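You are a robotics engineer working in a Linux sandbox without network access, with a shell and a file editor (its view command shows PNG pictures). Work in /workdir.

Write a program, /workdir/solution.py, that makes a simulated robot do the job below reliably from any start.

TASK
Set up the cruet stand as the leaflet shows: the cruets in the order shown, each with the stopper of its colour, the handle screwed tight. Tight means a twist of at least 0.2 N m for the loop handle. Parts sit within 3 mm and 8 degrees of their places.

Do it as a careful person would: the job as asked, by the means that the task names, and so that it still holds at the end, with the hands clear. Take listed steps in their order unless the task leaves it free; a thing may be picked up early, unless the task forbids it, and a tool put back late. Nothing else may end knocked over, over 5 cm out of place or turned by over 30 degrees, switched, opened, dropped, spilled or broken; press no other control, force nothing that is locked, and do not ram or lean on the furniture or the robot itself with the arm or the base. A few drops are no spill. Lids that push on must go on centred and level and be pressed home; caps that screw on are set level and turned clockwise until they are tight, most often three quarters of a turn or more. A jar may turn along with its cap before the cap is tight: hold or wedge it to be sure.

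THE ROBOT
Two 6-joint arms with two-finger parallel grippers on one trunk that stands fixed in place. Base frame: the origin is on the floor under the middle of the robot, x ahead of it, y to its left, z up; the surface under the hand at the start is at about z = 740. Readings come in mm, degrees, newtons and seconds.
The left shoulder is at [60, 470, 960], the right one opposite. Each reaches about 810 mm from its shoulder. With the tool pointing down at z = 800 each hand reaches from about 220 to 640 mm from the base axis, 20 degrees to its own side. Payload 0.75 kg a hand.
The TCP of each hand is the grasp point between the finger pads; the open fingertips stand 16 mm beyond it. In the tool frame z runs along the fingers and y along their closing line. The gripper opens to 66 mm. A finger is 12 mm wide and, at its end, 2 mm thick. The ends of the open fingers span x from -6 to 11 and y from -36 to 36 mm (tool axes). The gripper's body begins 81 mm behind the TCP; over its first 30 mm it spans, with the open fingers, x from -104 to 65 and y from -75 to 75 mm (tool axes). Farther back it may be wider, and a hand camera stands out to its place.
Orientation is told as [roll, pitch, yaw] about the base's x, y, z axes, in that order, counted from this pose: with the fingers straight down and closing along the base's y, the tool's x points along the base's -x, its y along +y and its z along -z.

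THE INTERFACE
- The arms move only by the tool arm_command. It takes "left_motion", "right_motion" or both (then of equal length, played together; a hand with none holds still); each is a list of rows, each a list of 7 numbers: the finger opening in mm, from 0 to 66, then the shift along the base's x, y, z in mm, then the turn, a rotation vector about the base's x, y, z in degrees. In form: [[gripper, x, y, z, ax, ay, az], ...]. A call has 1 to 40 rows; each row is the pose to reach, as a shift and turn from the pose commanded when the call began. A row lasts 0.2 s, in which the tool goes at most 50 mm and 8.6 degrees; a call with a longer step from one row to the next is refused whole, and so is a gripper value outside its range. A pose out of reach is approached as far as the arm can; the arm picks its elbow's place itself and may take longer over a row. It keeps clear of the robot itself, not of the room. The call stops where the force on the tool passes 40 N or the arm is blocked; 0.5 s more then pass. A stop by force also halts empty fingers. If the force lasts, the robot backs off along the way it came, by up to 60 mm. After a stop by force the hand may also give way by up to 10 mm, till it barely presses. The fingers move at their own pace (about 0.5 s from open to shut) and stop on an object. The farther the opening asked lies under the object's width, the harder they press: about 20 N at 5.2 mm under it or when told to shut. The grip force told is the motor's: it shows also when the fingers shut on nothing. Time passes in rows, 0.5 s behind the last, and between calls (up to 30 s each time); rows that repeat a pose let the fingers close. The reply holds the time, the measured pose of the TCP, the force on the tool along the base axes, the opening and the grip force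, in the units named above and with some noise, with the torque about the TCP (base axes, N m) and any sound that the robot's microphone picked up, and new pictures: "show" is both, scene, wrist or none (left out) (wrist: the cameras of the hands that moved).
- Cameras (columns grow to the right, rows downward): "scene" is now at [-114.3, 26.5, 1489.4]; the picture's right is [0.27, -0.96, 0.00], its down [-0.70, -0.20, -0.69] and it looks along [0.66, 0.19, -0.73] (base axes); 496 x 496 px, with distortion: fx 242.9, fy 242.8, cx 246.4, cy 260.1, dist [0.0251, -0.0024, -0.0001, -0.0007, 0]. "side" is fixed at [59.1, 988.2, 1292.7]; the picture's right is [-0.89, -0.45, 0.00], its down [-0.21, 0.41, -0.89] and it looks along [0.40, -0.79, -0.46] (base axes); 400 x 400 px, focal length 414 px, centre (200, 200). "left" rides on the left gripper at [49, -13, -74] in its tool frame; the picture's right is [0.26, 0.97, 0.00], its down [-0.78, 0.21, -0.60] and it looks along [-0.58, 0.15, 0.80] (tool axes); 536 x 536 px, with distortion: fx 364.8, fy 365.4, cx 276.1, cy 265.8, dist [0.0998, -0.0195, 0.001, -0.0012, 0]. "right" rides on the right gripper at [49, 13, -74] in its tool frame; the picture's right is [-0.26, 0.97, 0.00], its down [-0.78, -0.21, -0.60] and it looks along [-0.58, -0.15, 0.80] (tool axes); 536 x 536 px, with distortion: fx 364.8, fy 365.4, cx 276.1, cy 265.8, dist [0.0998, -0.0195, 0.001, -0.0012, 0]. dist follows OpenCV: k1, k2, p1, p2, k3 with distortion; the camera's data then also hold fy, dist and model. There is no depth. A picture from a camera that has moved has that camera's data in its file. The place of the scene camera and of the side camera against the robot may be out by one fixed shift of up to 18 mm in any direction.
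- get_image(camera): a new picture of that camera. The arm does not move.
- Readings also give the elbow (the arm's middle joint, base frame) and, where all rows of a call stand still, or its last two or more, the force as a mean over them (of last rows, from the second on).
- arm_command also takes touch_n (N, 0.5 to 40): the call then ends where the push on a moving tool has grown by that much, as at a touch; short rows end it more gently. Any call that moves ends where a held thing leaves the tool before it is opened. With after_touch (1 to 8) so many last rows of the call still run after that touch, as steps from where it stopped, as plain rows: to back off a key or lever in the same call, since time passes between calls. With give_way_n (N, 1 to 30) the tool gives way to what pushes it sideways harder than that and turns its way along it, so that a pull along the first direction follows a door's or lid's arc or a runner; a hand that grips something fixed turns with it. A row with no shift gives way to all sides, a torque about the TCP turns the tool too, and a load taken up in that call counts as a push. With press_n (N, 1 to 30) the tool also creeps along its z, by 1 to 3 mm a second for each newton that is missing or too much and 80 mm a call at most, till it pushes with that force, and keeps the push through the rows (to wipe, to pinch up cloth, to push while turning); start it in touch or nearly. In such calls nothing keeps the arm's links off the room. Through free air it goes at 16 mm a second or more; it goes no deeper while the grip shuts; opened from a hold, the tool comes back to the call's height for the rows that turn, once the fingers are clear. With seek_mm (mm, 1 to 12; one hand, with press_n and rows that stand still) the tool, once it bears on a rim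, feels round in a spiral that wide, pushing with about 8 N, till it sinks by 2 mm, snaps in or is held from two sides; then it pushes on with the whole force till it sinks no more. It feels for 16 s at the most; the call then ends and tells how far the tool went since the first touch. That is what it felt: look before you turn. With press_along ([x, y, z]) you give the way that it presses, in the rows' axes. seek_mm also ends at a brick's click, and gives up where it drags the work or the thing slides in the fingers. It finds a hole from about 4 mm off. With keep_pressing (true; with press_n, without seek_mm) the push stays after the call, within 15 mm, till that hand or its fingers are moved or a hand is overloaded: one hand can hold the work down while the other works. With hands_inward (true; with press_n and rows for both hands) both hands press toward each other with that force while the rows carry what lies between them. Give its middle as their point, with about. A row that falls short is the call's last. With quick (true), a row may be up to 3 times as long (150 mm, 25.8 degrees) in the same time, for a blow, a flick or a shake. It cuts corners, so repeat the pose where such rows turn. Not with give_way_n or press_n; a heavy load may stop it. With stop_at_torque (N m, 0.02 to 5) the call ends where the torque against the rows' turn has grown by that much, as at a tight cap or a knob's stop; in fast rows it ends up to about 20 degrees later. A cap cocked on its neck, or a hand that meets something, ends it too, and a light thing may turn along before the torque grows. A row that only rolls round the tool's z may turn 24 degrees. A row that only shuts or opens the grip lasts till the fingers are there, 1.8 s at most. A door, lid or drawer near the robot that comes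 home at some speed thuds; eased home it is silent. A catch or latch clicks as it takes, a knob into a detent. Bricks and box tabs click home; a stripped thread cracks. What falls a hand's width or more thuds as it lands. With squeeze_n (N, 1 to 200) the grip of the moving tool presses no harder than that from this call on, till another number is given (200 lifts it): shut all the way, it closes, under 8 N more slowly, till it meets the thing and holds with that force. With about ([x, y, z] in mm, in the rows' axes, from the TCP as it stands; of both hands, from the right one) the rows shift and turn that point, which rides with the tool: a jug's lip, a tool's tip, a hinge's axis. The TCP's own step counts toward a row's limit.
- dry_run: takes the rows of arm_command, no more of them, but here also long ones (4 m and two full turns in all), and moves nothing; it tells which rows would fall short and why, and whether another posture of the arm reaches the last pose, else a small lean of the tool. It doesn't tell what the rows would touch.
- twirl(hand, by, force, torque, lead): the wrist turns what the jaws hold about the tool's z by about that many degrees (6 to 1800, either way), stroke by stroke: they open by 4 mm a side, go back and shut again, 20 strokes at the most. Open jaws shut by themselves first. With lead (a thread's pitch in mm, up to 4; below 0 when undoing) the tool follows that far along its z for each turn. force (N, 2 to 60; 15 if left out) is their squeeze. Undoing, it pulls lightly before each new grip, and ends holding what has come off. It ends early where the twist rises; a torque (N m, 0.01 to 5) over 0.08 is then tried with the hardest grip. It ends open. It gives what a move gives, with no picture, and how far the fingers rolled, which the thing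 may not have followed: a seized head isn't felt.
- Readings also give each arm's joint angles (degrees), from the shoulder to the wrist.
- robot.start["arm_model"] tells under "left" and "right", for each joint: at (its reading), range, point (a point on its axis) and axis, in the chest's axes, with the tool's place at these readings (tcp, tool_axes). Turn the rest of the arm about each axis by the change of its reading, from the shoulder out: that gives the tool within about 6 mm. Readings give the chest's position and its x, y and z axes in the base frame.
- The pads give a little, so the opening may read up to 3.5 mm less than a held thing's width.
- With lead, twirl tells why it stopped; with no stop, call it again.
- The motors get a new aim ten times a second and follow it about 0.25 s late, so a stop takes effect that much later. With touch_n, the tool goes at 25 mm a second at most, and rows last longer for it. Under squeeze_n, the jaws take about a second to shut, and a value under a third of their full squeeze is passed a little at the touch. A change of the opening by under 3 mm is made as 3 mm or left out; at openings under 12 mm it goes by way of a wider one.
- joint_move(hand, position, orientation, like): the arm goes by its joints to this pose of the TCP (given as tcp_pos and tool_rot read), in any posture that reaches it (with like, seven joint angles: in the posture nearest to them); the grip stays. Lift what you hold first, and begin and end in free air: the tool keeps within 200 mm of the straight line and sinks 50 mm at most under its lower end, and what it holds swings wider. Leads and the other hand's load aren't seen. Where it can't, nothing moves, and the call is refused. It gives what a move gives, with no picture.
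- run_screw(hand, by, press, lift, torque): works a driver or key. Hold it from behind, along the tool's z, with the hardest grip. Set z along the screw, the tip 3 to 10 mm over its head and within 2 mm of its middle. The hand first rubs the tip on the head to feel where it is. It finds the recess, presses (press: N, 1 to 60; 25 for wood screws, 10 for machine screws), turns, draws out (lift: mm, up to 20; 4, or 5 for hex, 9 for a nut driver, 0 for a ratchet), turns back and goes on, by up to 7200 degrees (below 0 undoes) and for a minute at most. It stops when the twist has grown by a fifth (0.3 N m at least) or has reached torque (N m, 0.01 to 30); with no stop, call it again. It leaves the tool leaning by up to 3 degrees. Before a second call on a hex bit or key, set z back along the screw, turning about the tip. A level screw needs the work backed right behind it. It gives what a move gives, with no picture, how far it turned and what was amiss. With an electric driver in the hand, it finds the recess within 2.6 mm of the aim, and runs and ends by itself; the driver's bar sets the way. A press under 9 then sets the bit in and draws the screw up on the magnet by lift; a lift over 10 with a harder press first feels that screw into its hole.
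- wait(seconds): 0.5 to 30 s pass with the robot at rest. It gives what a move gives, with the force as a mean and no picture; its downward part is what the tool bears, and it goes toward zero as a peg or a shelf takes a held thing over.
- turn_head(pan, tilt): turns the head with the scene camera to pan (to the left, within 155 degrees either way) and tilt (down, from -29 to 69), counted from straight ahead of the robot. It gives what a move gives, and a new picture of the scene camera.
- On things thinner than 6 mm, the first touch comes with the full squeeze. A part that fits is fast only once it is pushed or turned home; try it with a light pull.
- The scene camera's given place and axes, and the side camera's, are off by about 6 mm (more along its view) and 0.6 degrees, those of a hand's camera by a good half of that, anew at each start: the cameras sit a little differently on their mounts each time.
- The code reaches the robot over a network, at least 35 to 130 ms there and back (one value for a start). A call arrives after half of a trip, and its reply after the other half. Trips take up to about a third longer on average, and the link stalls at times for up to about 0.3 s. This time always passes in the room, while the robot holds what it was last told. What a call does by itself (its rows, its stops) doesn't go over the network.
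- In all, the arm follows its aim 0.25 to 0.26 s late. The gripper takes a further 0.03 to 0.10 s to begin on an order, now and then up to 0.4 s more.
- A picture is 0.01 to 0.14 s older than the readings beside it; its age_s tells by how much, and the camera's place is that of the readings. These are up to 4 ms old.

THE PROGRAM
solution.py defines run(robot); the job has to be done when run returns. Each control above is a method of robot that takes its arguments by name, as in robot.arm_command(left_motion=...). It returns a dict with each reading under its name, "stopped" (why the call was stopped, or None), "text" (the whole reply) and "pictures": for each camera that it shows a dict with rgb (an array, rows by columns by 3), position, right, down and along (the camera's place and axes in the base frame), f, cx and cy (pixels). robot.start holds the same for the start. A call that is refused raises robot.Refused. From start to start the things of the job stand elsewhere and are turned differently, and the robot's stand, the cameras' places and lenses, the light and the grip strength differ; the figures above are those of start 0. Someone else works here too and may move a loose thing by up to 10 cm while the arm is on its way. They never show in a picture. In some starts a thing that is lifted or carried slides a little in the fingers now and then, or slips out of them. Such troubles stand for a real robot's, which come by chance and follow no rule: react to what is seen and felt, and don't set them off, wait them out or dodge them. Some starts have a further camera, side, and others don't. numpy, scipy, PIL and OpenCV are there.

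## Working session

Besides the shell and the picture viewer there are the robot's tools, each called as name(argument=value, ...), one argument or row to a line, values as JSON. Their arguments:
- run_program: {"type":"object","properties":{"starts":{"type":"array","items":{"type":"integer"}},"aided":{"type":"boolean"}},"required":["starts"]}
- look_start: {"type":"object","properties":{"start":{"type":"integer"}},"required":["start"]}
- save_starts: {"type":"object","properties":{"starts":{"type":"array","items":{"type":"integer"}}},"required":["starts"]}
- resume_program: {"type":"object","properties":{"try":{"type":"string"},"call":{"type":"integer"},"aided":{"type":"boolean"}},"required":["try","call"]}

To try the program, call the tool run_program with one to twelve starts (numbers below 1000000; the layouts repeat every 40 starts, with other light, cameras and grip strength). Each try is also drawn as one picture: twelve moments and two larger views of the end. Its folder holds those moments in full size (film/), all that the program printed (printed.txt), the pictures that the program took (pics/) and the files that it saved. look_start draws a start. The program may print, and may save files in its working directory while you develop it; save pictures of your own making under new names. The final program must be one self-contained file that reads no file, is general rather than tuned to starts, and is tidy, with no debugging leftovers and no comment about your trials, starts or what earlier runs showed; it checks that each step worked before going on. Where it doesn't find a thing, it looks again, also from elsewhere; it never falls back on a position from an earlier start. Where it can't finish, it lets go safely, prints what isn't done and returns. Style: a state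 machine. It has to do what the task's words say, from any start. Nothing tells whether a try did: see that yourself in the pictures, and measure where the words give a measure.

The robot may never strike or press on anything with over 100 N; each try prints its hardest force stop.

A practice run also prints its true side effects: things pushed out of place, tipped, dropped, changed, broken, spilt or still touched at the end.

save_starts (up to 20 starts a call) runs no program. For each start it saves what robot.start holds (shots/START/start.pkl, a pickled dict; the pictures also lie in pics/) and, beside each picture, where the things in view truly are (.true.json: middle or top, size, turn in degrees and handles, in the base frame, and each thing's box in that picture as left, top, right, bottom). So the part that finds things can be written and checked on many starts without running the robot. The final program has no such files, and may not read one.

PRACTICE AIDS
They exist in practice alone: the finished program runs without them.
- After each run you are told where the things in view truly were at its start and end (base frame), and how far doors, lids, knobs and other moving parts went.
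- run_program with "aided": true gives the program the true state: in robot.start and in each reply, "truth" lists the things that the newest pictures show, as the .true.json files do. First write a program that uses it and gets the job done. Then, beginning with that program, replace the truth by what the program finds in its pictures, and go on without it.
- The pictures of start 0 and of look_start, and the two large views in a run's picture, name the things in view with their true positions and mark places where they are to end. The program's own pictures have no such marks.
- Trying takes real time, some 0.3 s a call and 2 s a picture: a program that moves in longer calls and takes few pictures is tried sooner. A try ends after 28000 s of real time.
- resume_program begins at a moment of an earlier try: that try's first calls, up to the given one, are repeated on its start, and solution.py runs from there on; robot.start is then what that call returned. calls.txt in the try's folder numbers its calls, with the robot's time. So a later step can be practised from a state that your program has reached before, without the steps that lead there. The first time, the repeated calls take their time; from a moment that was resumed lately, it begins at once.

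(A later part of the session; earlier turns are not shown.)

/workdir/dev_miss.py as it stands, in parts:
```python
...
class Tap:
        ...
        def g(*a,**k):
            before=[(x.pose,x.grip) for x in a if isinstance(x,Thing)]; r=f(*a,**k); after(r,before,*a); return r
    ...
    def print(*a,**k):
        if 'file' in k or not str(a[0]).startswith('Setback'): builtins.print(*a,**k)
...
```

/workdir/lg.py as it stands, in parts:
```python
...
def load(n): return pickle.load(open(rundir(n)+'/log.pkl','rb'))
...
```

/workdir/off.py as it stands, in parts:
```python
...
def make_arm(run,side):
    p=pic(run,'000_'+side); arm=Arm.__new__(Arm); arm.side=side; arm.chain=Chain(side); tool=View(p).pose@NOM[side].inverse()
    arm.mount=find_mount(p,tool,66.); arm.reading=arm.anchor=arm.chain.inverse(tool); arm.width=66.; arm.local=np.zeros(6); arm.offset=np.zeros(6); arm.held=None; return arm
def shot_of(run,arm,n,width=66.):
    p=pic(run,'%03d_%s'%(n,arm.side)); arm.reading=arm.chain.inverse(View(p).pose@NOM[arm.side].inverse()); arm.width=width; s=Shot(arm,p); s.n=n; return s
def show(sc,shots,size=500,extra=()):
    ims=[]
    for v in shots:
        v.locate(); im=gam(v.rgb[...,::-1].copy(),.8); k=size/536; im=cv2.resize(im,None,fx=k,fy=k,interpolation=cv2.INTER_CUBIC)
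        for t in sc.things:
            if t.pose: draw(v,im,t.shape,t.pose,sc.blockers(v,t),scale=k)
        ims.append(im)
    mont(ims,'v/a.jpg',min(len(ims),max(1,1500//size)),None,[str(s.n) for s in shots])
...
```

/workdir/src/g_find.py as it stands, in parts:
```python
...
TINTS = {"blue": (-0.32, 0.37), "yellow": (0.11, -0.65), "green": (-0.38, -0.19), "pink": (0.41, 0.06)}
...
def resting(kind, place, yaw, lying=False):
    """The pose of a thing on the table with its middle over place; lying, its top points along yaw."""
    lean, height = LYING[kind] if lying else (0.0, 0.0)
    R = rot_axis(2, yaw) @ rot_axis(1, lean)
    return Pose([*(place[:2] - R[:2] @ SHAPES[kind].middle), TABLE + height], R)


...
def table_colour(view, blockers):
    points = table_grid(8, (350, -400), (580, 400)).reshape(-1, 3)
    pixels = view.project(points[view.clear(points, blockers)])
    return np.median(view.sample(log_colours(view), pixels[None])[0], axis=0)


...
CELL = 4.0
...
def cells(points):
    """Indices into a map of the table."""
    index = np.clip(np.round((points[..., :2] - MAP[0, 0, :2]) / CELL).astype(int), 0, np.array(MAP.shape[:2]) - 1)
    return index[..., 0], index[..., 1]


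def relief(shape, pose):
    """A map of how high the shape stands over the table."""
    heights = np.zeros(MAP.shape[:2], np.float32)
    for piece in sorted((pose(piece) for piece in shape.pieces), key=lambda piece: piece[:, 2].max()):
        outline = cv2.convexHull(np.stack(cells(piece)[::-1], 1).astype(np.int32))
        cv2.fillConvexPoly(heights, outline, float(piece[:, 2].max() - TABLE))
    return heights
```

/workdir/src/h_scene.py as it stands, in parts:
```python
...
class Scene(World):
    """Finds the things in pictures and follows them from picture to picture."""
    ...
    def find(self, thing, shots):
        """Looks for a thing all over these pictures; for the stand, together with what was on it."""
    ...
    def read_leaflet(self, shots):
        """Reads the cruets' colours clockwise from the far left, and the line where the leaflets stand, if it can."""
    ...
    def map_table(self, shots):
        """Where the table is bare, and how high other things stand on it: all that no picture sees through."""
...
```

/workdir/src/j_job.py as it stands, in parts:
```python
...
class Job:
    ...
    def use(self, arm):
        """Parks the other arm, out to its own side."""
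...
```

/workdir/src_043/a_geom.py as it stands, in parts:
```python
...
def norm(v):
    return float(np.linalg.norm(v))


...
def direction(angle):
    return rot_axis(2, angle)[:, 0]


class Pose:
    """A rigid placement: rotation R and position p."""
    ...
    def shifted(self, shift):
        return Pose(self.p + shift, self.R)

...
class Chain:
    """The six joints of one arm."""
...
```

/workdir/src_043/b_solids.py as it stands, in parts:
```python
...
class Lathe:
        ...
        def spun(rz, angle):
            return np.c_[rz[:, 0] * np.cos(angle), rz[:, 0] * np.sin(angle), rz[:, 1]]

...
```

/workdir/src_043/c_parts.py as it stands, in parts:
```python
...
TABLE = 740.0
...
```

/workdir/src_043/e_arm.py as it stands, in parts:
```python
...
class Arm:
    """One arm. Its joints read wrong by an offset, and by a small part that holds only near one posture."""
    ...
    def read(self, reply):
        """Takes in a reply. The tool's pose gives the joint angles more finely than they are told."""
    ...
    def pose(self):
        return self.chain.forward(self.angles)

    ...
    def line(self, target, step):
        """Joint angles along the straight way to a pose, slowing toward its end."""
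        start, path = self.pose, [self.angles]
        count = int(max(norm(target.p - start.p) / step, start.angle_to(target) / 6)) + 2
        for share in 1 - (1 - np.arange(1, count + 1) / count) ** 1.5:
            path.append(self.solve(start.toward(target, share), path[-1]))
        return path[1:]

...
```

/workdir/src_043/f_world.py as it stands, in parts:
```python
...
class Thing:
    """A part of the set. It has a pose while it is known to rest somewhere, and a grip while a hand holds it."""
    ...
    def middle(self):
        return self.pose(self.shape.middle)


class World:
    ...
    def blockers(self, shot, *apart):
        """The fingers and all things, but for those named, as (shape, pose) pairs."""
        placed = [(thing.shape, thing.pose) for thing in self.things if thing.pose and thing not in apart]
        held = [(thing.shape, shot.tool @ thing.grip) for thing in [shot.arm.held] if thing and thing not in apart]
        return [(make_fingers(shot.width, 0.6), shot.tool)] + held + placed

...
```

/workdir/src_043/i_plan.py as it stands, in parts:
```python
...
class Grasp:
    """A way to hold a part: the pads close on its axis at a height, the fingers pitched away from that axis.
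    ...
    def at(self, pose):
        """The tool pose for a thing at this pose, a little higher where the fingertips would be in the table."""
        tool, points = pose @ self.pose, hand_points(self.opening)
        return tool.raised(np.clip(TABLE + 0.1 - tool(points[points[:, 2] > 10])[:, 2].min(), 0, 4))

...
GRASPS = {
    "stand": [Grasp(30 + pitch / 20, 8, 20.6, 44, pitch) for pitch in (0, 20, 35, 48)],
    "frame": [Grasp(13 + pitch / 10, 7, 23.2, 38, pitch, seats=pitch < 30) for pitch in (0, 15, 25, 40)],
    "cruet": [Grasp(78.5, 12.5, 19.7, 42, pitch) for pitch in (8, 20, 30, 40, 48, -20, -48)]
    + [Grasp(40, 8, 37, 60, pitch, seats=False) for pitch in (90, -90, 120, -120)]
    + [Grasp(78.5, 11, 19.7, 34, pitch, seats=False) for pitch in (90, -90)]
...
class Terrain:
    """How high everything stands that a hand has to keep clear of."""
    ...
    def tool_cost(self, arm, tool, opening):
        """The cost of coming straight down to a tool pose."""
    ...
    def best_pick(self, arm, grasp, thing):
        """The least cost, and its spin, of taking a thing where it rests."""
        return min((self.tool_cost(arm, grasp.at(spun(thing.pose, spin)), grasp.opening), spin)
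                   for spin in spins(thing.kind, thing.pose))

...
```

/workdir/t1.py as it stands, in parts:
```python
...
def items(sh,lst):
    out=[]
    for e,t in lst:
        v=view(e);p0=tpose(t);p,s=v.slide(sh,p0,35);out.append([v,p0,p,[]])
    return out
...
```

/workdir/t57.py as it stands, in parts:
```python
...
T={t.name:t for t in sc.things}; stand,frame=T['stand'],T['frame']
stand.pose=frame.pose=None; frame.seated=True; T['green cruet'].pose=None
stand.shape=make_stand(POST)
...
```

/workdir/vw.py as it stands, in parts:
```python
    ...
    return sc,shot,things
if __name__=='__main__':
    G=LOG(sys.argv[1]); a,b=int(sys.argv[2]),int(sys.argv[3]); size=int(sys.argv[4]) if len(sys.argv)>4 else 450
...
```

```bash
cd /workdir; cp final_046.py solution.py; cat src/h_scene.py; cat src/c_parts.py; cat lib.py | head -20
```

```text
# ---------------------------------------------------------------- keeping track of the scene

LEAST_SCORE = {"stand": 0.62, "frame": 0.7, "handle": 0.55, "cruet": 1.0, "stopper": 0.85, "block": 0.7}
SEARCHES = {"cruet": [find_coloured], "stopper": [find_coloured], "handle": [find_by_edges, find_by_outline]}


class Scene(World):
    """Finds the things in pictures and follows them from picture to picture."""

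    def __init__(self, arms, things):
        super().__init__(arms, things)
        self.table_colour, self.order, self.wall = {}, None, 800.0
        self.parts = [thing for thing in things if thing.kind != "block"]
        self.stand, self.load = next(thing for thing in things if thing.kind == "stand"), {}
        self.leaflets = self.clutter = self.on_table = None
        self.margin, self.lost, self.dice = 4.0, False, np.random.default_rng(0)

    def tints(self, shot):
        """The picture's colours against those of the table."""
        if shot.tints is None:
            shot.tints = log_colours(shot) - self.table_colour[shot.arm]
        return shot.tints

    def coloured(self, shot, thing, pose):
        """The shares of a thing's outline, and of a band around it, that are filled with its colour."""
        cover = shot.silhouette([(thing.shape, pose)])
        distance = cv2.distanceTransform(np.uint8(~cover), cv2.DIST_L2, 3) / np.sqrt(cover.sum() + 1)
        alike = [other for other in self.things if other.colour == thing.colour and other is not thing]
        fingers, *alike = self.blockers(shot, *(other for other in self.things if other not in alike))
        band = (distance > 0.2) & (distance < 0.6) & ~ndimage.binary_dilation(shot.silhouette(alike), iterations=4)
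        if thing.kind == "cruet":
            cover &= ~shot.silhouette([fingers])
        mask = colour_mask(shot, self.tints(shot), thing.colour)
        return [mask[region].sum() / max(region.sum(), 1) for region in (cover, band)]

    def follow(self, shot, thing):
        """Sights a thing where it is thought to be. True if it is there, False if not, None if it can't be told."""
        if shot.contour(thing.shape, thing.pose, self.blockers(shot, thing))[3] < 0.3:
            return None
        sighting = self.sight(shot, thing)
        inside, around = self.coloured(shot, thing, sighting.pose) if thing.colour else (0.33, 0)
        there = sighting.match > np.clip(0.3 * (1 - inside + 2 * around), 0.1, 0.33)
        if self.range_of_search(shot, thing) > 26:  # wide enough to take in a neighbour of the same shape
            there &= inside > 0.45 if thing.colour else sighting.match > 0.36
        if there and self.learn(shot, thing, sighting):
            return True
        return False if sighting.share > (0.7 if sighting.match > 0.12 else 0.5) else None

    def follow_held(self, shot):
        """Sees how the held thing sits in the fingers, for it may slide there. False if that can't be made out."""
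        thing, tool = shot.arm.held, shot.tool
        expected, blockers = tool @ thing.grip, self.blockers(shot, thing)
        pads, (x, y, z) = tool([0, 0, 9]), tool.R.T
        ways = np.array([np.r_[2 * x, 0, 0, 0], np.r_[2 * z, 0, 0, 0], np.r_[0, 0, 0, 3 * expected.axis],
                         3 * np.r_[np.radians(np.cross(y, expected(thing.shape.middle) - pads)), y]])
        doubt = ways.T @ ways + spread(0.5, 1.0)

        def worth(sighting):
            moved = sighting.pose @ expected.inverse()
            return sighting.match - 0.006 * norm(moved(pads) - pads) - 0.003 * abs(rotvec(moved.R) @ y)

        best = other = shot.fit(thing.shape, expected, doubt, blockers)
        if best.match < 0.52 and best.share > 0.3:
            for count, scatter in ((110, (2.2, 2.2, 1.2, 3.5)), (40, (1.2, 1.2, 1, 1.5)), (20, (0.7, 0.7, 0.7, 0.7))):
                changes = self.dice.normal(0, scatter, (count, 4)) @ ways
                guesses = [changed_pose(other.pose, change, thing.shape) for change in changes]
                other = max([other] + [shot.fit(thing.shape, guess, doubt, blockers) for guess in guesses], key=worth)
            best = other if worth(other) > worth(best) + 0.05 else best
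        made_out = best.match > (0.2 if norm(pose_change(expected, best.pose, thing.shape)) < 6 else 0.28)
        if made_out:
            thing.grip = tool.inverse() @ best.pose
        return made_out or best.share < 0.3

    def likeliest(self, shot, thing, poses):
        """The one of these poses that the picture bears out best."""
        blockers = self.blockers(shot, thing)
        return max(poses, key=lambda pose: shot.fit(thing.shape, pose, spread(1.5, 1.5), blockers,
                                                    shot.slide(thing.shape, pose, 4, blockers)).match)

    def candidates(self, shot, thing, load, search):
        """Places in a picture where a thing may be, each as (score, rough pose, sighting, picture)."""
        shape, blockers = SHAPES[thing.kind], self.blockers(shot, thing, *load)
        if thing.colour:
            mask = colour_mask(shot, self.tints(shot), thing.colour)
            rough = search(shot, thing.kind, mask, blockers, self.wall)
        else:
            rough = search(shot, thing.kind, blockers, self.wall)
        if load:
            shape = Shape([Placed(each.shape, pose) for each, pose in load.items()], shape.middle[2])
            rough = [(score, pose.turned(rot_axis(2, yaw))) for score, pose in rough for yaw in range(-30, 31, 10)]
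        for score, pose in rough:
            doubt = resting_doubt(thing.kind, pose, 10, 10) + spread([0, 0, 5], [1.5, 1.5, 0])
            sighting = shot.fit(shape, pose, doubt, blockers)
            letdowns = sum(norm(pose(thing.shape.middle) - place) < 25 for place in thing.false_places)
            score = (score + sighting.match) * min(1, 0.5 + 0.6 * sighting.share)
            score += 0.15 * (bool(load) - letdowns) - 0.06 * bool(thing.colour and is_lying(pose))
            if thing.colour and score > LEAST_SCORE[thing.kind]:  # a patch of something larger is no find
                score -= self.coloured(shot, thing, sighting.pose)[1]
            yield score, pose, sighting, shot

    def rest(self, thing, pose, shift, turn):
        self.put(thing, pose, resting_doubt(thing.kind, pose, shift, turn))

    def find(self, thing, shots):
        """Looks for a thing all over these pictures; for the stand, together with what was on it."""
        load = self.load if thing is self.stand and len(self.load) > 1 else {}
        for shot in shots:
            shot.locate()
        for search in SEARCHES.get(thing.kind, [find_by_edges]):
            found = [each for shot in shots for each in self.candidates(shot, thing, load, search)]
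            score, pose, sighting, first = max(found, key=lambda each: each[0], default=(0, None, None, None))
            if score > LEAST_SCORE[thing.kind]:
                break
        else:
            return False
        thing.shape, thing.seated = thing.shape if load else SHAPES[thing.kind], False
        self.rest(thing, pose, 30, 20)
        self.enter(first)
        self.learn(first, thing, sighting)
        base = thing.pose
        for each, place in load.items():
            self.rest(each, base @ place, 1, 1)
        self.loosen(list(load), 4, 4)
        for shot in shots:
            if shot is not first:
                self.enter(shot)
                self.follow(shot, thing)
        return True

    def check_stance(self, shot, thing):
        """From close by it is plain whether a loose thing stands, lies or leans on something, and which way."""
        kind, shape, blockers, rivals = thing.kind, thing.shape, self.blockers(shot, thing), []
        for pose, leaning in self.stances(shot, thing):
            loose = spread([0, 0, 5], [5, 5, 0]) * leaning
            doubt = resting_doubt(kind, pose, 6, 10) + spread([0, 0, 1.5], [1.5, 1.5, 0]) + loose
            sighting = shot.fit(shape, pose, doubt, blockers, shot.slide(shape, pose, 6, blockers))
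            rivals.append((sighting.match - 0.04 * leaning, sighting, pose, loose))
        match, sighting, pose, loose = max(rivals, key=lambda rival: rival[0], default=(0, None, None, None))
        if match > max(self.sight(shot, thing).match + 0.08, 0.3) and sighting.share > 0.45 + 0.15 * bool(thing.colour):
            self.put(thing, pose, resting_doubt(kind, pose, 30, 20) + loose)
            shot.verdicts[thing] = self.learn(shot, thing, sighting)

    def stances(self, shot, thing):
        """Other poses in which a thing would look much the same, and whether it leans on a neighbour in each."""
        def on_sight_line(pose):
            middle = pose(thing.shape.middle)
            return pose.shifted(shot.on_level(shot.project(thing.middle), middle[2])[0] - middle)

        if thing.colour:
            for yaw, lying in [(0, False)] + [(yaw, True) for yaw in range(0, 360, 20)]:
                yield on_sight_line(resting(thing.kind, thing.middle, yaw, lying)), False
        if thing.kind == "frame":
            for ring, neighbour in loop_of(RINGS):
                yield thing.pose @ Pose(neighbour - ring), False
        footprint = ndimage.binary_dilation(relief(thing.shape, thing.pose) > 0, iterations=2)
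        others = [other for other in self.things if other.pose and other is not thing]
        if any(relief(other.shape, other.pose)[footprint].any() for other in others):
            points = np.concatenate(thing.shape.pieces)
            for bearing, lean in [(0, 0), *itertools.product(range(0, 360, 45), (10, 20))]:
                pose = at_rest(thing.kind, thing.pose).turned(rot(lean * direction(bearing)))
                yield on_sight_line(pose.raised(TABLE + DISC_TOP * (lean == 0) - pose(points)[:, 2].min())), True

    def check_stand(self, shot):
        """Whether the picture shows the stand and all on it at its place. If it is plainly gone, it is sought."""
        stand = self.stand
        if not stand.pose or norm(stand.middle - shot.pose.p) > 300:
            return False
        base = Pose(stand.pose.p)
        load = {thing: base.inverse() @ thing.pose for thing in self.assembly()}
        whole = Shape([Placed(thing.shape, pose) for thing, pose in load.items()], stand.shape.middle[2])
        doubt, blockers = self.doubt(shot, stand) + spread([3, 3, 1], [0.5, 0.5, 3]), self.blockers(shot, *load)
        sighting = shot.fit(whole, base, doubt, blockers, shot.slide(whole, base, 10, blockers))
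        if sighting.count > 150 and sighting.match < 0.2:
            self.load = load
            self.seek(shot, stand)
        return sighting.count > 100 and sighting.match > 0.3

    def seek(self, shot, thing):
        """Finds a thing that is gone from its place elsewhere in the picture, or gives it up as lost."""
        if not self.find(thing, [shot]):
            thing.false_places.append(thing.middle)
            thing.pose, self.lost = None, True

    def observe(self, shot):
        """Brings all that the picture shows up to date."""
        self.enter(shot)
        shot.verdicts = {shot.arm.held: self.follow_held(shot)} if shot.arm.held else {}
        shot.shows_stand = self.check_stand(shot)
        near = [thing for thing in self.things if thing.pose and norm(thing.middle - shot.pose.p) < 380]
        near.sort(key=lambda thing: norm(thing.middle - shot.pose.p) - thing.shape.area ** 0.5)
        shot.verdicts.update({thing: self.follow(shot, thing) for thing in near})
        for thing in near:
            if shot.verdicts[thing] is not False or norm(thing.middle - shot.pose.p) > 300:
                continue
            group = self.assembly() if thing in self.assembly() else []
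            self.loosen(group or [thing], 5, 5)
            shot.verdicts[thing] = self.follow(shot, thing)
            if shot.verdicts[thing] is False and not group:
                self.seek(shot, thing)

    def missing(self):
        """The parts that were missed at their places and have not been found again."""
        held = [arm.held for arm in self.arms]
        return [thing for thing in self.parts if thing.false_places and not thing.pose and thing not in held]

    def assembly(self):
        """The stand and all that sits on it."""
        return [thing for thing in [self.stand] + [thing for thing in self.parts if thing.seated] if thing.pose]

    def post_yaw(self, shot, stand):
        """How the stand's square post is turned, within a quarter turn."""
        post, doubt, blockers = Shape([POST], 52), spread(0.4, [0.2, 0.2, 5]), self.blockers(shot)
        sightings = [shot.fit(post, Pose(stand.pose.p, rot_axis(2, yaw)), doubt, blockers, lengths=(3, 2))
                     for yaw in range(0, 90, 10)]
        return heading(max(sightings, key=lambda sighting: sighting.match).pose.R[:, 0])

    def give_post(self, stand, yaw):
        """From now on the stand's model has its square post, turned by yaw."""
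        index = self.block[stand][5]
        self.covariance[index], self.covariance[:, index] = 0, 0
        self.covariance[index, index] = 3.0 ** 2
        stand.shape, stand.pose = make_stand(POST), stand.pose.turned(rot_axis(2, yaw - heading(stand.pose.R[:, 0])))

    def read_leaflet(self, shots):
        """Reads the cruets' colours clockwise from the far left, and the line where the leaflets stand, if it can."""
        orders, places = [], []
        for shot in shots:
            shot.locate()
            open_view = ~shot.silhouette(self.blockers(shot))
            dots = find_plan_view({colour: colour_mask(shot, self.tints(shot), colour) & open_view for colour in TINTS})
            if dots:
                points = shot.on_level(list(dots.values()), TABLE + PLAN_VIEW_HEIGHT)
                first = np.argmax(points[:, 0] + points[:, 1])
                orders.append(tuple(dots)[first:] + tuple(dots)[:first])
                places.append(points.mean(0))
        if orders:
            x, y, _ = np.median(places, axis=0)
            self.order, self.wall = max(orders, key=orders.count), x - PLAN_VIEW_SETBACK
            depth = np.where(MAP[..., 1] > y - 70, 150, 36)  # this leaflet leans back; its neighbours may lean forward
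            self.leaflets = LEAFLET_HEIGHT * np.clip((MAP[..., 0] - self.wall) / depth, 0, 1)
        return bool(orders)

    def map_table(self, shots):
        """Where the table is bare, and how high other things stand on it: all that no picture sees through."""
        levels = np.arange(3, 66, 6)
        voxels = np.stack([table_grid(CELL, height=level) for level in levels])
        through, against = np.zeros(voxels.shape[:3], bool), []
        for shot in shots:
            shot.locate()
            tints = cv2.GaussianBlur(self.tints(shot), (0, 0), 2)
            tinge = ndimage.grey_closing(np.hypot(tints[..., 0], tints[..., 1]) + (tints[..., 2] < -1.2), 9)
            known = cv2.dilate(np.uint8(shot.silhouette(self.blockers(shot))), np.ones((11, 11), np.uint8))
            pixels = shot.project(voxels)
            x, y = np.moveaxis(np.clip(pixels, 0, shot.size - 1).astype(int), -1, 0)
            telling = shot.inside(pixels) & (known[y, x] == 0)
            through |= telling & (tinge[y, x] < 0.05)
            against.append(telling & (tinge[y, x] > 0.16))
        footprints = sum(relief(thing.shape, thing.pose) for thing in self.things if thing.pose) > 0
        top = (through[0] | footprints) & (MAP[..., 0] < self.wall)
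        labels, _ = ndimage.label(ndimage.binary_opening(top, iterations=3))
        outline = cv2.convexHull(cv2.findNonZero(np.uint8(labels == np.bincount(labels[labels > 0]).argmax())))
        self.on_table = cv2.fillConvexPoly(np.zeros(labels.shape, np.uint8), outline, 1) > 0
        inland = ndimage.binary_erosion(self.on_table, iterations=2)
        for shot, tinged in zip(shots, against):  # the floor beyond the table's edge is no obstacle
            eye = shot.pose.p
            behind = eye + (voxels - eye) * (eye[2] - TABLE) / (eye[2] - voxels[..., 2:])
            tinged &= inland[cells(behind)] | (behind[..., 0] > self.wall - 20)
        solid = np.any(against, axis=0) & ~through & inland
        self.clutter = ndimage.grey_opening(np.cumprod(solid, axis=0).sum(0) * 6.0, 3)


# ---------------------------------------------------------------- the parts and the fingers (mm)

TABLE = 740.0
DISC_TOP, FRAME_SEAT, POST_TOP, HANDLE_SEAT, STUD_TOP = 15.0, 41.5, 62.3, 63.6, 77.0
RING_OFFSET, RING_HEIGHT, HUB_HEIGHT = 33.0, 8.2, 22.0
CRUET_HEIGHT, PEG_LENGTH, BLOCK_HEIGHT = 90.0, 13.7, 24.0
LOOP_CENTRE, LOOP_RADIUS, LOOP_TUBE = 77.0, 19.0, 3.7
PLAN_VIEW_HEIGHT, PLAN_VIEW_SETBACK, LEAFLET_HEIGHT = 62.0, 33.0, 270.0
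RINGS = [np.array([x * RING_OFFSET, y * RING_OFFSET, 0]) for x, y in ((1, 1), (1, -1), (-1, -1), (-1, 1))]  # clockwise


def make_box(low, high, spacing):
    return Convex(np.r_[low, high], loop_of(low) + loop_of(high) + list(zip(low, high)), spacing)


POST = make_box(square(9.5, FRAME_SEAT), square(9.5, POST_TOP), 1.0)
POST_ANY_WAY = Convex(np.concatenate([POST.corners @ rot_axis(2, yaw) for yaw in (0, 30, 60)]), [(UP * 45, UP * 50)])


def make_stand(post):
    return Shape([
        post,
        Lathe([(0, 0), (72.3, 0), (73.4, 12.6), (72.2, DISC_TOP), (0, DISC_TOP)], [2, 3], spacing=4),
        Lathe([(0, DISC_TOP), (13, DISC_TOP), (8, 20.8), (8, 38.4), (11.1, 39.4), (11.1, FRAME_SEAT), (0, FRAME_SEAT)],
              [1, 5], spacing=2),
        Lathe([(0, POST_TOP), (2.6, POST_TOP), (2.6, 76.4), (2, STUD_TOP), (0, STUD_TOP)], spacing=1.5)], 40)


def make_frame():
    ring = [(19.8, 0), (23.5, 0), (23.5, RING_HEIGHT), (21, RING_HEIGHT), (19.8, 6.7)]
    hub = [(0, 0), (11.6, 0), (11.6, 21.4), (11, HUB_HEIGHT), (0, HUB_HEIGHT)]
    return Shape([Lathe(ring, [2, 3], Pose(centre), spacing=3) for centre in RINGS]
                 + [Lathe(hub, [3], spacing=2), Wire(loop_of(square(10.1, HUB_HEIGHT + 0.01)))], 10)


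def make_cruet():
    return Shape([Lathe([(0, 0), (16.8, 0), (18.6, 2.7), (18.6, 51.7), (16.6, 60.4), (9.9, 69.3), (9.8, 73.5),
                         (9.8, 84.9), (11.2, 88), (11.2, CRUET_HEIGHT), (7.1, CRUET_HEIGHT), (6, 88.8), (6, 70),
                         (0, 70)], [9, 11], spacing=2)], 50)


def make_stopper():
    return Shape([Lathe([(0, 0), (4.5, 0), (5.3, 1.3), (5.3, PEG_LENGTH), (8.7, PEG_LENGTH), (8.7, 15.7), (5.4, 16.6),
                         (10.2, 20.8), (10.2, 31), (4, 38), (2.9, 39.5), (0, 39.5)], [9, 10], spacing=1.2)], 20)


def make_handle():
    angles = np.arange(16) * np.pi / 8
    stem = [(3, 0), (13.9, 0), (13.9, 3.1), (7.3, 8.1), (5, 45.1), (7.9, 52.2), (4.2, 59.6), (0, 59.6),
            (0, 12), (3, 12)]
    tube = np.c_[LOOP_RADIUS + LOOP_TUBE * np.cos(angles), LOOP_TUBE * np.sin(angles)]
    return Shape([Lathe(stem, [0, 1, 2, 3], spacing=2),
                  Lathe(tube, place=Pose([0, 0, LOOP_CENTRE], rot_axis(1, 90)), spacing=2)], 50)


def make_block():
    return Shape([make_box(square(1, 0) * [200, 45, 1], square(1, BLOCK_HEIGHT) * [200, 45, 1], 3.0)], 12)


SHAPES = {"stand": make_stand(POST_ANY_WAY), "frame": make_frame(), "cruet": make_cruet(), "stopper": make_stopper(),
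          "handle": make_handle(), "block": make_block()}

FINGER_TIP = np.array([[8.8, -0.15, 16], [-1.2, -0.15, 16], [8.8, 1.35, 16], [-1.2, 1.35, 16]])
FINGER_BACK = np.array([[24, 5.35, -45], [-22.1, 5.35, -45], [21.3, 27.15, -45], [-22.1, 27.15, -45]])


def make_fingers(opening, swell=0.0):
    """The two wedges in the tool's frame, grown by swell on every side."""
    grow = swell * np.array([[1, -1, 1], [-1, -1, 1], [1, 1, 1], [-1, 1, 1]])
    wedges = []
    for side in (1, -1):
        tip, back = ((corners + grow + [0, opening / 2, 0]) * [1, side, 1] for corners in (FINGER_TIP, FINGER_BACK))
        drawn = [(tip[0], tip[1]), (tip[1], back[1]), (tip[2], tip[2] + 0.6 * (back[2] - tip[2]))]
        wedges.append(Convex(np.r_[tip, tip + 1.5 * (back - tip)], drawn))
    return Shape(wedges, 0)
import glob as _g
for _f in sorted(_g.glob('/workdir/src/[a-z]_*.py')): exec(compile(open(_f).read(),_f,'exec'))
from lg import *
from tru import *
def tool_of(r,side): return Pose(r[side+'_tcp_pos'],Rotation.from_euler('xyz',r[side+'_tool_rot'],degrees=True).as_matrix()@TOOL_DOWN)
def draw(v,im,shape,pose,blockers=(),col=(0,255,0),scale=1,org=(0,0)):
    for p in v.contour(shape,pose,blockers)[1]: cv2.circle(im,tuple(np.round(((p-org+.5)*scale-.5)*4).astype(int)),3,col,-1,cv2.LINE_AA,2)
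```

```bash
cd /workdir; sed -n 1,200p src/g_find.py | grep -n "def \|^[A-Z_]* =" ; sed -n '/^def resting/,/^def find_/p' src/g_find.py | head -70; cat > r810.py <<'E'
from off import *
run='047_start810'; arm=make_arm(run,'left'); right=make_arm(run,'right')
things=[Thing('cruet',c) for c in TINTS]+[Thing(k) for k in('stand','frame','block')]+[Thing('stopper',c) for c in TINTS]+[Thing('handle')]
sc=Scene([arm,right],things); T={t.name:t for t in things}
first=[shot_of(run,arm,n) for n in(6,9,11,14,16)]+[shot_of(run,right,n) for n in(19,21,24,26,29)]
for a in (arm,right): sc.table_colour[a]=np.median([table_colour(s,sc.blockers(s)) for s in first if s.arm is a],axis=0)
for t in things:
    if t.kind=='block': sc.read_leaflet(first)
    sc.find(t,first); print(t.name,t.pose and t.middle.round())
sc.map_table(first); print('wall',sc.wall)
sv=[shot_of(run,arm,n) for n in(360,362,364,366,368)]
for n in ('green cruet',):
    T[n].pose=None; sc.find(T[n],sv); print(n,T[n].middle,T[n].pose.axis)
for t in things:
    if t.kind in('cruet','frame','stand') and t.name!='green cruet': t.pose=None
sc.find(T['stand'],sv); print(T['stand'].middle)
pickle.dump(dict(poses={t.name:(t.pose.p,t.pose.R) for t in things if t.pose},maps=(sc.clutter,sc.on_table,sc.leaflets,sc.wall)),open('s810.pkl','wb'))
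show(sc,sv[:3])
E
time python3 r810.py
```

```text
5:TINTS = {"blue": (-0.32, 0.37), "yellow": (0.11, -0.65), "green": (-0.38, -0.19), "pink": (0.41, 0.06)}
6:LYING = {"cruet": (90.0, 18.6), "stopper": (83.0, 7.5), "handle": (96.0, 13.8)}  # lean of the axis, height of the foot
9:def resting(kind, place, yaw, lying=False):
16:def is_lying(pose):
20:def at_rest(kind, pose):
26:def upright(pose):
30:def resting_doubt(kind, pose, shift, turn):
37:def table_grid(step, low=(200, -560), high=(800, 700), height=0.0):
42:def log_colours(view):
48:def table_colour(view, blockers):
54:def colour_mask(view, tints, colour):
61:def centroid(mask):
66:def find_coloured(view, kind, mask, blockers, wall):
92:def find_by_edges(view, kind, blockers, wall, step=1.5):
120:def find_by_outline(view, kind, blockers, wall, tile=60.0, step=2.0):
139:def find_plan_view(masks):
158:CELL = 4.0
159:MAP = table_grid(CELL)
162:def cells(points):
168:def relief(shape, pose):
def resting(kind, place, yaw, lying=False):
    """The pose of a thing on the table with its middle over place; lying, its top points along yaw."""
    lean, height = LYING[kind] if lying else (0.0, 0.0)
    R = rot_axis(2, yaw) @ rot_axis(1, lean)
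    return Pose([*(place[:2] - R[:2] @ SHAPES[kind].middle), TABLE + height], R)


def is_lying(pose):
    return bool(pose.axis[2] < 0.7)


def at_rest(kind, pose):
    """The pose on the table that is nearest to this one."""
    lying = is_lying(pose)
    return resting(kind, pose(SHAPES[kind].middle), heading(pose.axis if lying else pose.R[:, 0]), lying)


def upright(pose):
    return Pose(pose.p, rot_axis(2, heading(pose.R[:, 0])))


def resting_doubt(kind, pose, shift, turn):
    """The covariance of a pose on the table. A lying stopper may rest on its belly or tip over onto its peg."""
    lean = 2.5 if is_lying(pose) else 0.3
    tipping = np.r_[0, 0, 0, np.cross(UP, pose.axis)] * (6 if kind == "stopper" else 0)
    return spread([shift, shift, lean], [lean, lean, turn]) + np.outer(tipping, tipping)


def table_grid(step, low=(200, -560), high=(800, 700), height=0.0):
    x, y = np.meshgrid(np.arange(low[0], high[0], step), np.arange(low[1], high[1], step), indexing="ij")
    return np.stack([x, y, np.full(x.shape, TABLE + height)], -1)


def log_colours(view):
    """Each pixel's red and blue against its green, and its brightness, as logarithms."""
    red, green, blue = np.moveaxis(np.log(cv2.GaussianBlur(view.smooth, (0, 0), 1.0) + 6), 2, 0)
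    return np.dstack([red - green, blue - green, (red + green + blue) / 3])


def table_colour(view, blockers):
    points = table_grid(8, (350, -400), (580, 400)).reshape(-1, 3)
    pixels = view.project(points[view.clear(points, blockers)])
    return np.median(view.sample(log_colours(view), pixels[None])[0], axis=0)


def colour_mask(view, tints, colour):
    way = unit(TINTS[colour])
    along, across = tints[..., :2] @ way, abs(tints[..., :2] @ [way[1], -way[0]])
    mask = (along > 0.55 * norm(TINTS[colour])) & (across < 0.35 * along + 0.03) & (view.smooth.min(2) < 200)
    return cv2.morphologyEx(mask.astype(np.uint8), cv2.MORPH_CLOSE, np.ones((5, 5), np.uint8))


def centroid(mask):
    moments = cv2.moments(mask.view(np.uint8))
    return np.array([moments["m10"], moments["m01"]]) / max(moments["m00"], 1)


def find_coloured(view, kind, mask, blockers, wall):
blue cruet [540. -46. 790.]
yellow cruet [ 343. -302.  790.]
green cruet [553. 250. 790.]
pink cruet [327.  67. 790.]
stand [482.  71. 780.]
frame [409. 297. 750.]
block [ 346. -126.  752.]
blue stopper [ 556. -158.  760.]
yellow stopper [ 432. -195.  760.]
green stopper [473. -41. 760.]
pink stopper [ 481. -171.  760.]
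handle [297. 271. 747.]
wall 621.2273305040994
green cruet [591.23 149.43 759.02] [-0.3  -0.95  0.  ]
[431.68 126.34 780.  ]
real	0m17.369s
user	0m17.388s
sys	0m0.240s
```

```bash
cd /workdir; ls -d runs/*/log.pkl | tail -30 | tr '\n' ' '; cat > mc.py <<'E'
from vw import *
def scene_of(run,ncruets=2):
    G=pickle.load(open(f'runs/{run}/log.pkl','rb'))
    arms=[]
    for side in('left','right'):
        a=Arm.__new__(Arm); a.side=side; a.chain=Chain(side); a.held=None; arms.append(a)
    things=[Thing('cruet',c) for c in TINTS]+[Thing(k) for k in('stand','frame','block')]+[Thing('stopper',c) for c in TINTS]+[Thing('handle')]
    sc=Scene(arms,things); T={t.name:t for t in things}; sc.clutter,sc.on_table,sc.leaflets,sc.wall=G['maps']
    for d in G['views']:
        on=[k for k,p in d['poses'].items() if 'cruet' in k and k!=d['held'] and 'stand' in d['poses'] and norm((p[0]-d['poses']['stand'][0])[:2])<55]
        if len(on)==ncruets and d['held'] and 'cruet' in d['held'] and d['tag']=='grip': break
    else: return None
    for k,p in d['poses'].items(): T[k].pose=Pose(*p)
    held=T[d['held']]; last=G['views'][-1]['poses']
    return sc,arms,T,held,Pose(last[d['held']][0])
def drops(sc,thing,rng,n,near_wall=False):
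    thing.pose=None; ter=Terrain(sc); out=[]
    while len(out)<n:
        p=np.array([rng.uniform(sc.wall-70 if near_wall else 230,sc.wall),rng.uniform(-400,450),TABLE]); pose=resting(thing.kind,p,rng.uniform(0,360),True)
        fp=relief(thing.shape,pose)>0
        if (ter.heights[fp]==0).all() and sc.on_table[cells(p)] and norm((p-sc.stand.pose.p)[:2])<500: out.append(pose)
    return out
if __name__=='__main__':
    import matplotlib; matplotlib.use('Agg'); import matplotlib.pyplot as plt
    runs=sys.argv[2:]; fig,ax=plt.subplots(len(runs),1,figsize=(11,4.6*len(runs))); rng=np.random.default_rng(0); tot=[0,0]
    for run,a in zip(runs,np.atleast_1d(ax)):
        sc,arms,T,held,seat=scene_of(run); sc.margin=0.; poses=drops(sc,held,rng,int(sys.argv[1])); ter=Terrain(sc,[held]); bad=0
        a.imshow(np.minimum(ter.heights,100)+30*~sc.on_table,extent=(-560,700,200,800),origin='lower',cmap='Greys')
        for pose in poses:
            held.pose=pose; c=min(ter.best_pick(arm,g,held)[0] for arm in arms for g in GRASPS['cruet']); e=np.array([pose.p,pose([0,0,90])]); bad+=c==np.inf
            col='r' if c==np.inf else 'g'; a.plot(e[:,1],e[:,0],col,lw=1); a.plot(e[1,1],e[1,0],col+'.',ms=4)
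        a.set_title('%s %d/%d'%(run,bad,len(poses))); print(run,bad,len(poses))
    plt.tight_layout(); plt.savefig('v/a.png',dpi=90)
E
python3 -c "import matplotlib; print(matplotlib.__version__)"
```

```text
runs/041_start317/log.pkl runs/041_start318/log.pkl runs/041_start319/log.pkl runs/041_start320/log.pkl runs/041_start321/log.pkl runs/041_start322/log.pkl runs/041_start323/log.pkl runs/041_start324/log.pkl runs/041_start325/log.pkl runs/042_start317/log.pkl runs/042_start406/log.pkl runs/042_start407/log.pkl runs/042_start408/log.pkl runs/042_start409/log.pkl runs/042_start410/log.pkl runs/042_start411/log.pkl runs/042_start412/log.pkl runs/042_start413/log.pkl runs/042_start414/log.pkl runs/042_start415/log.pkl runs/042_start416/log.pkl runs/044_start518/log.pkl runs/045_start518/log.pkl runs/045_start601/log.pkl runs/045_start602/log.pkl runs/045_start604/log.pkl runs/045_start607/log.pkl runs/045_start610/log.pkl runs/048_start801/log.pkl runs/048_start810/log.pkl Traceback (most recent call last):
  File "<string>", line 1, in <module>
    import matplotlib; print(matplotlib.__version__)
    ^^^^^^^^^^^^^^^^^
ModuleNotFoundError: No module named 'matplotlib'
```

```bash
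cd /workdir; python3 - <<'E'
s=open('mc.py').read(); s=s[:s.index("if __name__")]
s+='''
def plot(sc,ter,items,title):
    k=1.2/1; im=(255-2*np.minimum(ter.heights,100)-30*~sc.on_table).clip(0,255).astype(np.uint8); im=cv2.cvtColor(cv2.resize(im,None,fx=CELL*.6,fy=CELL*.6,interpolation=cv2.INTER_NEAREST),cv2.COLOR_GRAY2BGR)
    px=lambda p:(int((p[1]+560)*.6),int((p[0]-200)*.6))
    for pose,h,c in items:
        col=(0,0,255) if c==np.inf else (0,150,0) if c<12 else (0,160,255); cv2.line(im,px(pose.p),px(pose([0,0,h])),col,1,cv2.LINE_AA); cv2.circle(im,px(pose([0,0,h])),2,col,-1)
    cv2.putText(im,title,(5,15),0,.5,(255,0,0),1); return im[:300]
if __name__=='__main__':
    runs=sys.argv[2:]; rng=np.random.default_rng(0); ims=[]
    for run in runs:
        sc,arms,T,held,seat=scene_of(run); sc.margin=0.; poses=drops(sc,held,rng,int(sys.argv[1])); ter=Terrain(sc,[held]); items=[]
        for pose in poses:
            held.pose=pose; items.append((pose,90,min(ter.best_pick(arm,g,held)[0] for arm in arms for g in GRASPS['cruet'])))
        bad=sum(c==np.inf for *_,c in items); print(run,bad,len(poses)); ims.append(plot(sc,ter,items,'%s %d/%d'%(run,bad,len(poses))))
    cv2.imwrite('v/a.png',np.vstack([np.hstack(ims[i:i+2]) for i in range(0,len(ims),2)]))
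'''
open('mc.py','w').write(s)
E
time python3 mc.py 200 048_start801 048_start810 042_start406 042_start408 042_start411 042_start413
```

```text
048_start801 71 200
048_start810 14 200
042_start406 21 200
042_start408 22 200
042_start411 16 200
042_start413 10 200
real	0m9.061s
user	0m9.216s
sys	0m0.048s
```

View /workdir/v/a.png

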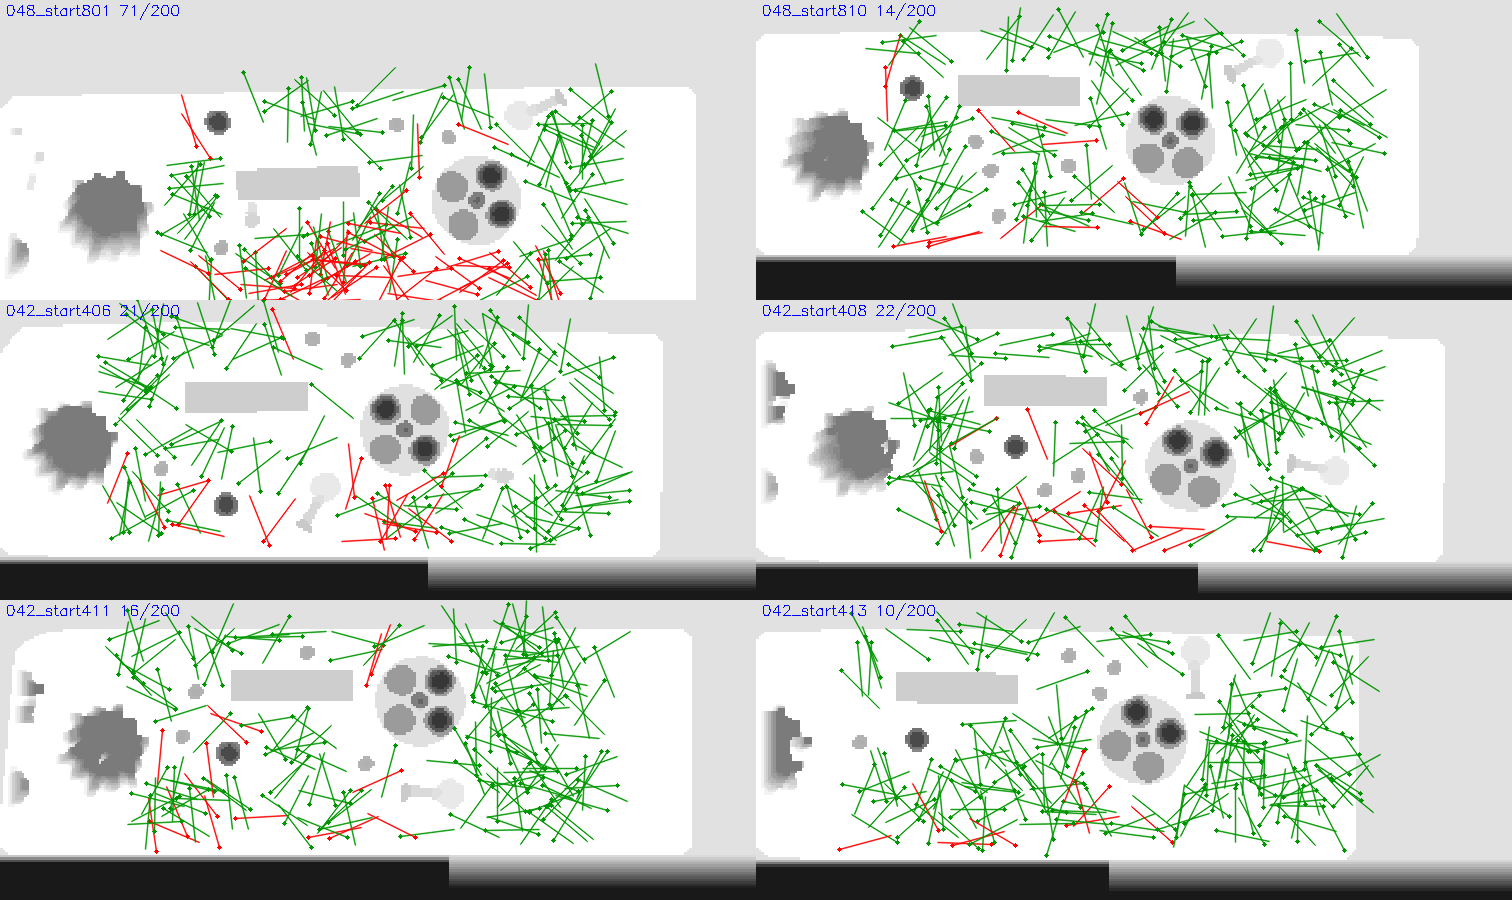

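```bash
cd /workdir; cat > mc2.py <<'E'
from mc import *
def rolled_drops(sc,thing,rng,n):
    """drop within the working area, roll sideways until something is met"""
    thing.pose=None; ter=Terrain(sc); out=[]; pts=np.concatenate(thing.shape.pieces)
    def free(pose):
        P=pose(pts); return (P[:,2]>=TABLE+ter.heights[cells(P)]-.5).all()
    while len(out)<n:
        p=np.array([rng.uniform(230,sc.wall-40),rng.uniform(-330,400),TABLE]); yaw=rng.uniform(0,360); pose=resting(thing.kind,p,yaw,True)
        if not(free(pose) and ter.free[cells(p)]>8): continue
        for _ in range(int(rng.exponential(90 if thing.kind=='cruet' else 20)/2)):
            nxt=pose.shifted(2*direction(yaw+90))
            if not free(nxt): break
            pose=nxt
        if sc.on_table[cells(pose(thing.shape.middle))]: out.append(pose)
    return out
RUNS='048_start801 048_start810 042_start406 042_start408 042_start411 042_start413 042_start407 042_start409 042_start410 042_start412 042_start414 042_start415 042_start416 041_start318 041_start319 041_start320'.split()
def pick(ter,arms,g,pose,roll):
    best=np.inf
    for arm in arms:
        for spin in(0,180):
            for r in {roll,-roll}:
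                tool=g.at(spun(pose,spin+r)); best=min(best,ter.tool_cost(arm,tool,g.opening))
    return best
if __name__=='__main__':
    rng=np.random.default_rng(0); fam={}
    for h,d,w,o in((78.5,12.5,19.7,42),(78.5,11,19.7,32),(40,8,37,60),(40,10,37,50),(15,10,37,50)):
        for p in ((30,48,70,90,110) if h>70 else (40,65,90,120,140)):
            for r in (0,20,35,48):
                for s in(1,-1): fam[h,o,s*p,r]=Grasp(h,d,w,o,s*p)
    cases=[]; n=0
    for run in RUNS:
        sc,arms,T,held,seat=scene_of(run); sc.margin=0.; poses=rolled_drops(sc,held,rng,100); ter=Terrain(sc,[held])
        for pose in poses:
            held.pose=pose; n+=1
            if min(ter.best_pick(arm,g,held)[0] for arm in arms for g in GRASPS['cruet'])==np.inf:
                cases.append((run,(pose.p,pose.R),{k for k,g in fam.items() if pick(ter,arms,g,pose,k[3])<np.inf}))
    pickle.dump(cases,open('mc2.pkl','wb')); print(len(cases),'of',n,'none helps',sum(not c[2] for c in cases))
    left=[c[2] for c in cases if c[2]]
    while left:
        k,c=collections.Counter(k for s in left for k in s).most_common(1)[0]; left=[s for s in left if k not in s]; print(k,c)
        if c<2: break
E
time python3 mc2.py
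```

```text
268 of 1600 none helps 17
(78.5, 32, 90, 35) 70
(15, 50, 90, 20) 41
(78.5, 32, -90, 20) 30
(15, 50, -120, 35) 21
(15, 50, -65, 20) 17
(78.5, 32, 70, 35) 11
(15, 50, 90, 35) 9
(78.5, 32, 70, 20) 8
(40, 50, -65, 35) 6
(15, 50, 120, 20) 5
(78.5, 42, 110, 35) 4
(15, 50, 120, 35) 4
(78.5, 42, -48, 20) 4
(15, 50, 65, 0) 3
(15, 50, 90, 0) 3
(15, 50, 140, 0) 2
(78.5, 32, -110, 48) 2
(40, 50, -90, 20) 2
(15, 50, -90, 20) 2
(15, 50, -120, 20) 1
real	0m39.336s
user	0m39.426s
sys	0m0.080s
```

```bash
cd /workdir; cat > mc3.py <<'E'
from mc2 import *
kind=sys.argv[1]
def scene_for(run,kind):
    if kind=='cruet': return scene_of(run)
    sc,arms,T,held,seat=scene_of(run); G=pickle.load(open(f'runs/{run}/log.pkl','rb'))
    ds=[d for d in G['views'] if d['held'] and kind in d['held'] and d['tag']=='insert']; d=ds[min(2,len(ds)-1)]
    for k,p in d['poses'].items(): T[k].pose=Pose(*p)
    return sc,arms,T,T[d['held']],Pose(G['views'][-1]['poses'][d['held']][0])
if __name__=='__main__':
    rng=np.random.default_rng(0); fam={}
    if kind=='stopper':
        for h,d,w,o in((26,11,19.2,32),(26,13,19.2,30),(9,13,10.6,22)):
            for p in (32,46,60,76,90,110,125,140):
                for r in (0,15,28):
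                    for s in(1,-1): fam[h,o,s*p,r]=Grasp(h,d,w,o,s*p)
    else:
        for h,d,w,o in((42,10,11.5,36),(25,11,13,28),(42,11,11.5,26)):
            for p in (52,72,96,120,138):
                for r in (0,15,28):
                    for s in(1,-1): fam[h,o,s*p,r]=Grasp(h,d,w,o,s*p)
    cases=[]; n=0; ims=[]
    for run in RUNS:
        sc,arms,T,held,seat=scene_for(run,kind); sc.margin=0.; poses=rolled_drops(sc,held,rng,60); ter=Terrain(sc,[held]); items=[]
        for pose in poses:
            held.pose=pose; n+=1; c=min(ter.best_pick(arm,g,held)[0] for arm in arms for g in GRASPS[kind]); items.append((pose,40 if kind=='stopper' else 100,c))
            if c==np.inf:
                cases.append((run,(pose.p,pose.R),{k for k,g in fam.items() if pick(ter,arms,g,pose,k[3])<np.inf}))
        ims.append(plot(sc,ter,items,run))
    cv2.imwrite('v/%s.png'%kind,np.vstack([np.hstack(ims[i:i+2]) for i in range(0,8,2)]))
    print(len(cases),'of',n,'none helps',sum(not c[2] for c in cases))
    left=[c[2] for c in cases if c[2]]
    while left:
        k,c=collections.Counter(k for s in left for k in s).most_common(1)[0]; left=[s for s in left if k not in s]; print(k,c)
        if c<2: break
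E
python3 mc3.py stopper > /tmp/s.txt & python3 mc3.py handle > /tmp/h.txt; wait; cat /tmp/s.txt /tmp/h.txt
```

```text
63 of 960 none helps 25
(26, 30, -76, 28) 12
(26, 30, 60, 28) 5
(9, 22, -46, 28) 3
(9, 22, -110, 28) 3
(9, 22, -76, 28) 3
(9, 22, 125, 15) 2
(9, 22, 60, 28) 2
(26, 32, -76, 15) 2
(26, 30, 46, 15) 1
83 of 960 none helps 25
(42, 26, -72, 28) 30
(25, 28, 96, 28) 10
(42, 26, -96, 15) 6
(25, 28, -120, 28) 3
(42, 26, 52, 15) 3
(42, 26, -72, 15) 2
(42, 26, -52, 0) 1
```

```bash
cd /workdir; sed -n '/^class Pose/,/^def [a-z_]*(/p' src/a_geom.py | head -60; sed -n '/^class View/,/def project/p' src/d_view.py; head -12 src/a_geom.py
```

```text
class Pose:
    """A rigid placement: rotation R and position p."""

    def __init__(self, p=(0, 0, 0), R=None):
        self.p = np.array(p, float)
        self.R = np.eye(3) if R is None else np.array(R, float)

    def __matmul__(self, other):
        return Pose(self.p + self.R @ other.p, self.R @ other.R)

    def __call__(self, points):
        return np.asarray(points, float) @ self.R.T + self.p

    @property
    def axis(self):
        return self.R[:, 2]

    def inverse(self):
        return Pose(-self.R.T @ self.p, self.R.T)

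    def shifted(self, shift):
        return Pose(self.p + shift, self.R)

    def raised(self, height):
        return self.shifted(UP * height)

    def turned(self, turn, about=None):
        about = self.p if about is None else about
        return Pose(about + turn @ (self.p - about), turn @ self.R)

    def angle_to(self, other):
        return norm(rotvec(other.R @ self.R.T))

    def toward(self, other, share):
        return Pose(self.p + share * (other.p - self.p), rot(share * rotvec(other.R @ self.R.T)) @ self.R)


def tool_axes(yaw, tilt=0.0):
class View:
    """One picture with its camera. Blockers are the (shape, pose) pairs that may hide what is looked for."""

    def __init__(self, picture, pose=None):
        u, _, vt = np.linalg.svd(np.array([picture["right"], picture["down"], picture["along"]], float).T)
        self.pose = pose or Pose(picture["position"], u @ vt)
        self.focal = np.array([picture["f"], picture.get("fy", picture["f"])])
        self.centre = np.array([picture["cx"], picture["cy"]])
        self.dist = np.array(picture.get("dist", np.zeros(5)), float)
        self.rgb = picture["rgb"]
        self.size = self.rgb.shape[0]
        self.smooth = cv2.GaussianBlur(self.rgb.astype(np.float32), (0, 0), 0.7)
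        soft = cv2.GaussianBlur(self.smooth, (0, 0), 0.8)
        gx, gy = cv2.Sobel(soft, -1, 1, 0) / 8, cv2.Sobel(soft, -1, 0, 1) / 8
        xx, xy, yy = (gx * gx).mean(2), (gx * gy).mean(2), (gy * gy).mean(2)
        self.grain = 3 * np.sqrt(np.percentile(xx + yy, 25)) + 0.3
        self.edge_maps = np.zeros((8, self.size, self.size), np.float32)
        for k in range(8):
            c, s = np.cos(k * np.pi / 8), np.sin(k * np.pi / 8)
            across = np.maximum(c * c * xx + 2 * c * s * xy + s * s * yy, 0)
            contrast = np.sqrt(across) - np.sqrt(np.maximum(xx + yy - across, 0))
            self.edge_maps[k] = cv2.GaussianBlur(contrast / (np.sqrt(xx + yy) + self.grain), (0, 0), 1.0)

    def project(self, points):
"""Sets up the cruet stand: frame on the post, cruets in the leaflet's order, stoppers, and the handle screwed tight.

The hand cameras find the parts by fitting models of them to the pictures, and a Kalman filter learns the arms' errors
from the same sightings. A planner picks the hand, the grasp and any stops on the table. Job is the state machine:

    survey -> choose -> approach -> grip -> carry -> insert -> choose -> ... -> inspect -> finish
                        (the stand)    `-> slide    `-> set_down     `-> screw <-> regrip, tighten

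A state that finds its step has not worked raises Setback, which leads to recover and a fresh look.
Lengths are in mm and angles in degrees.
"""
import collections
```

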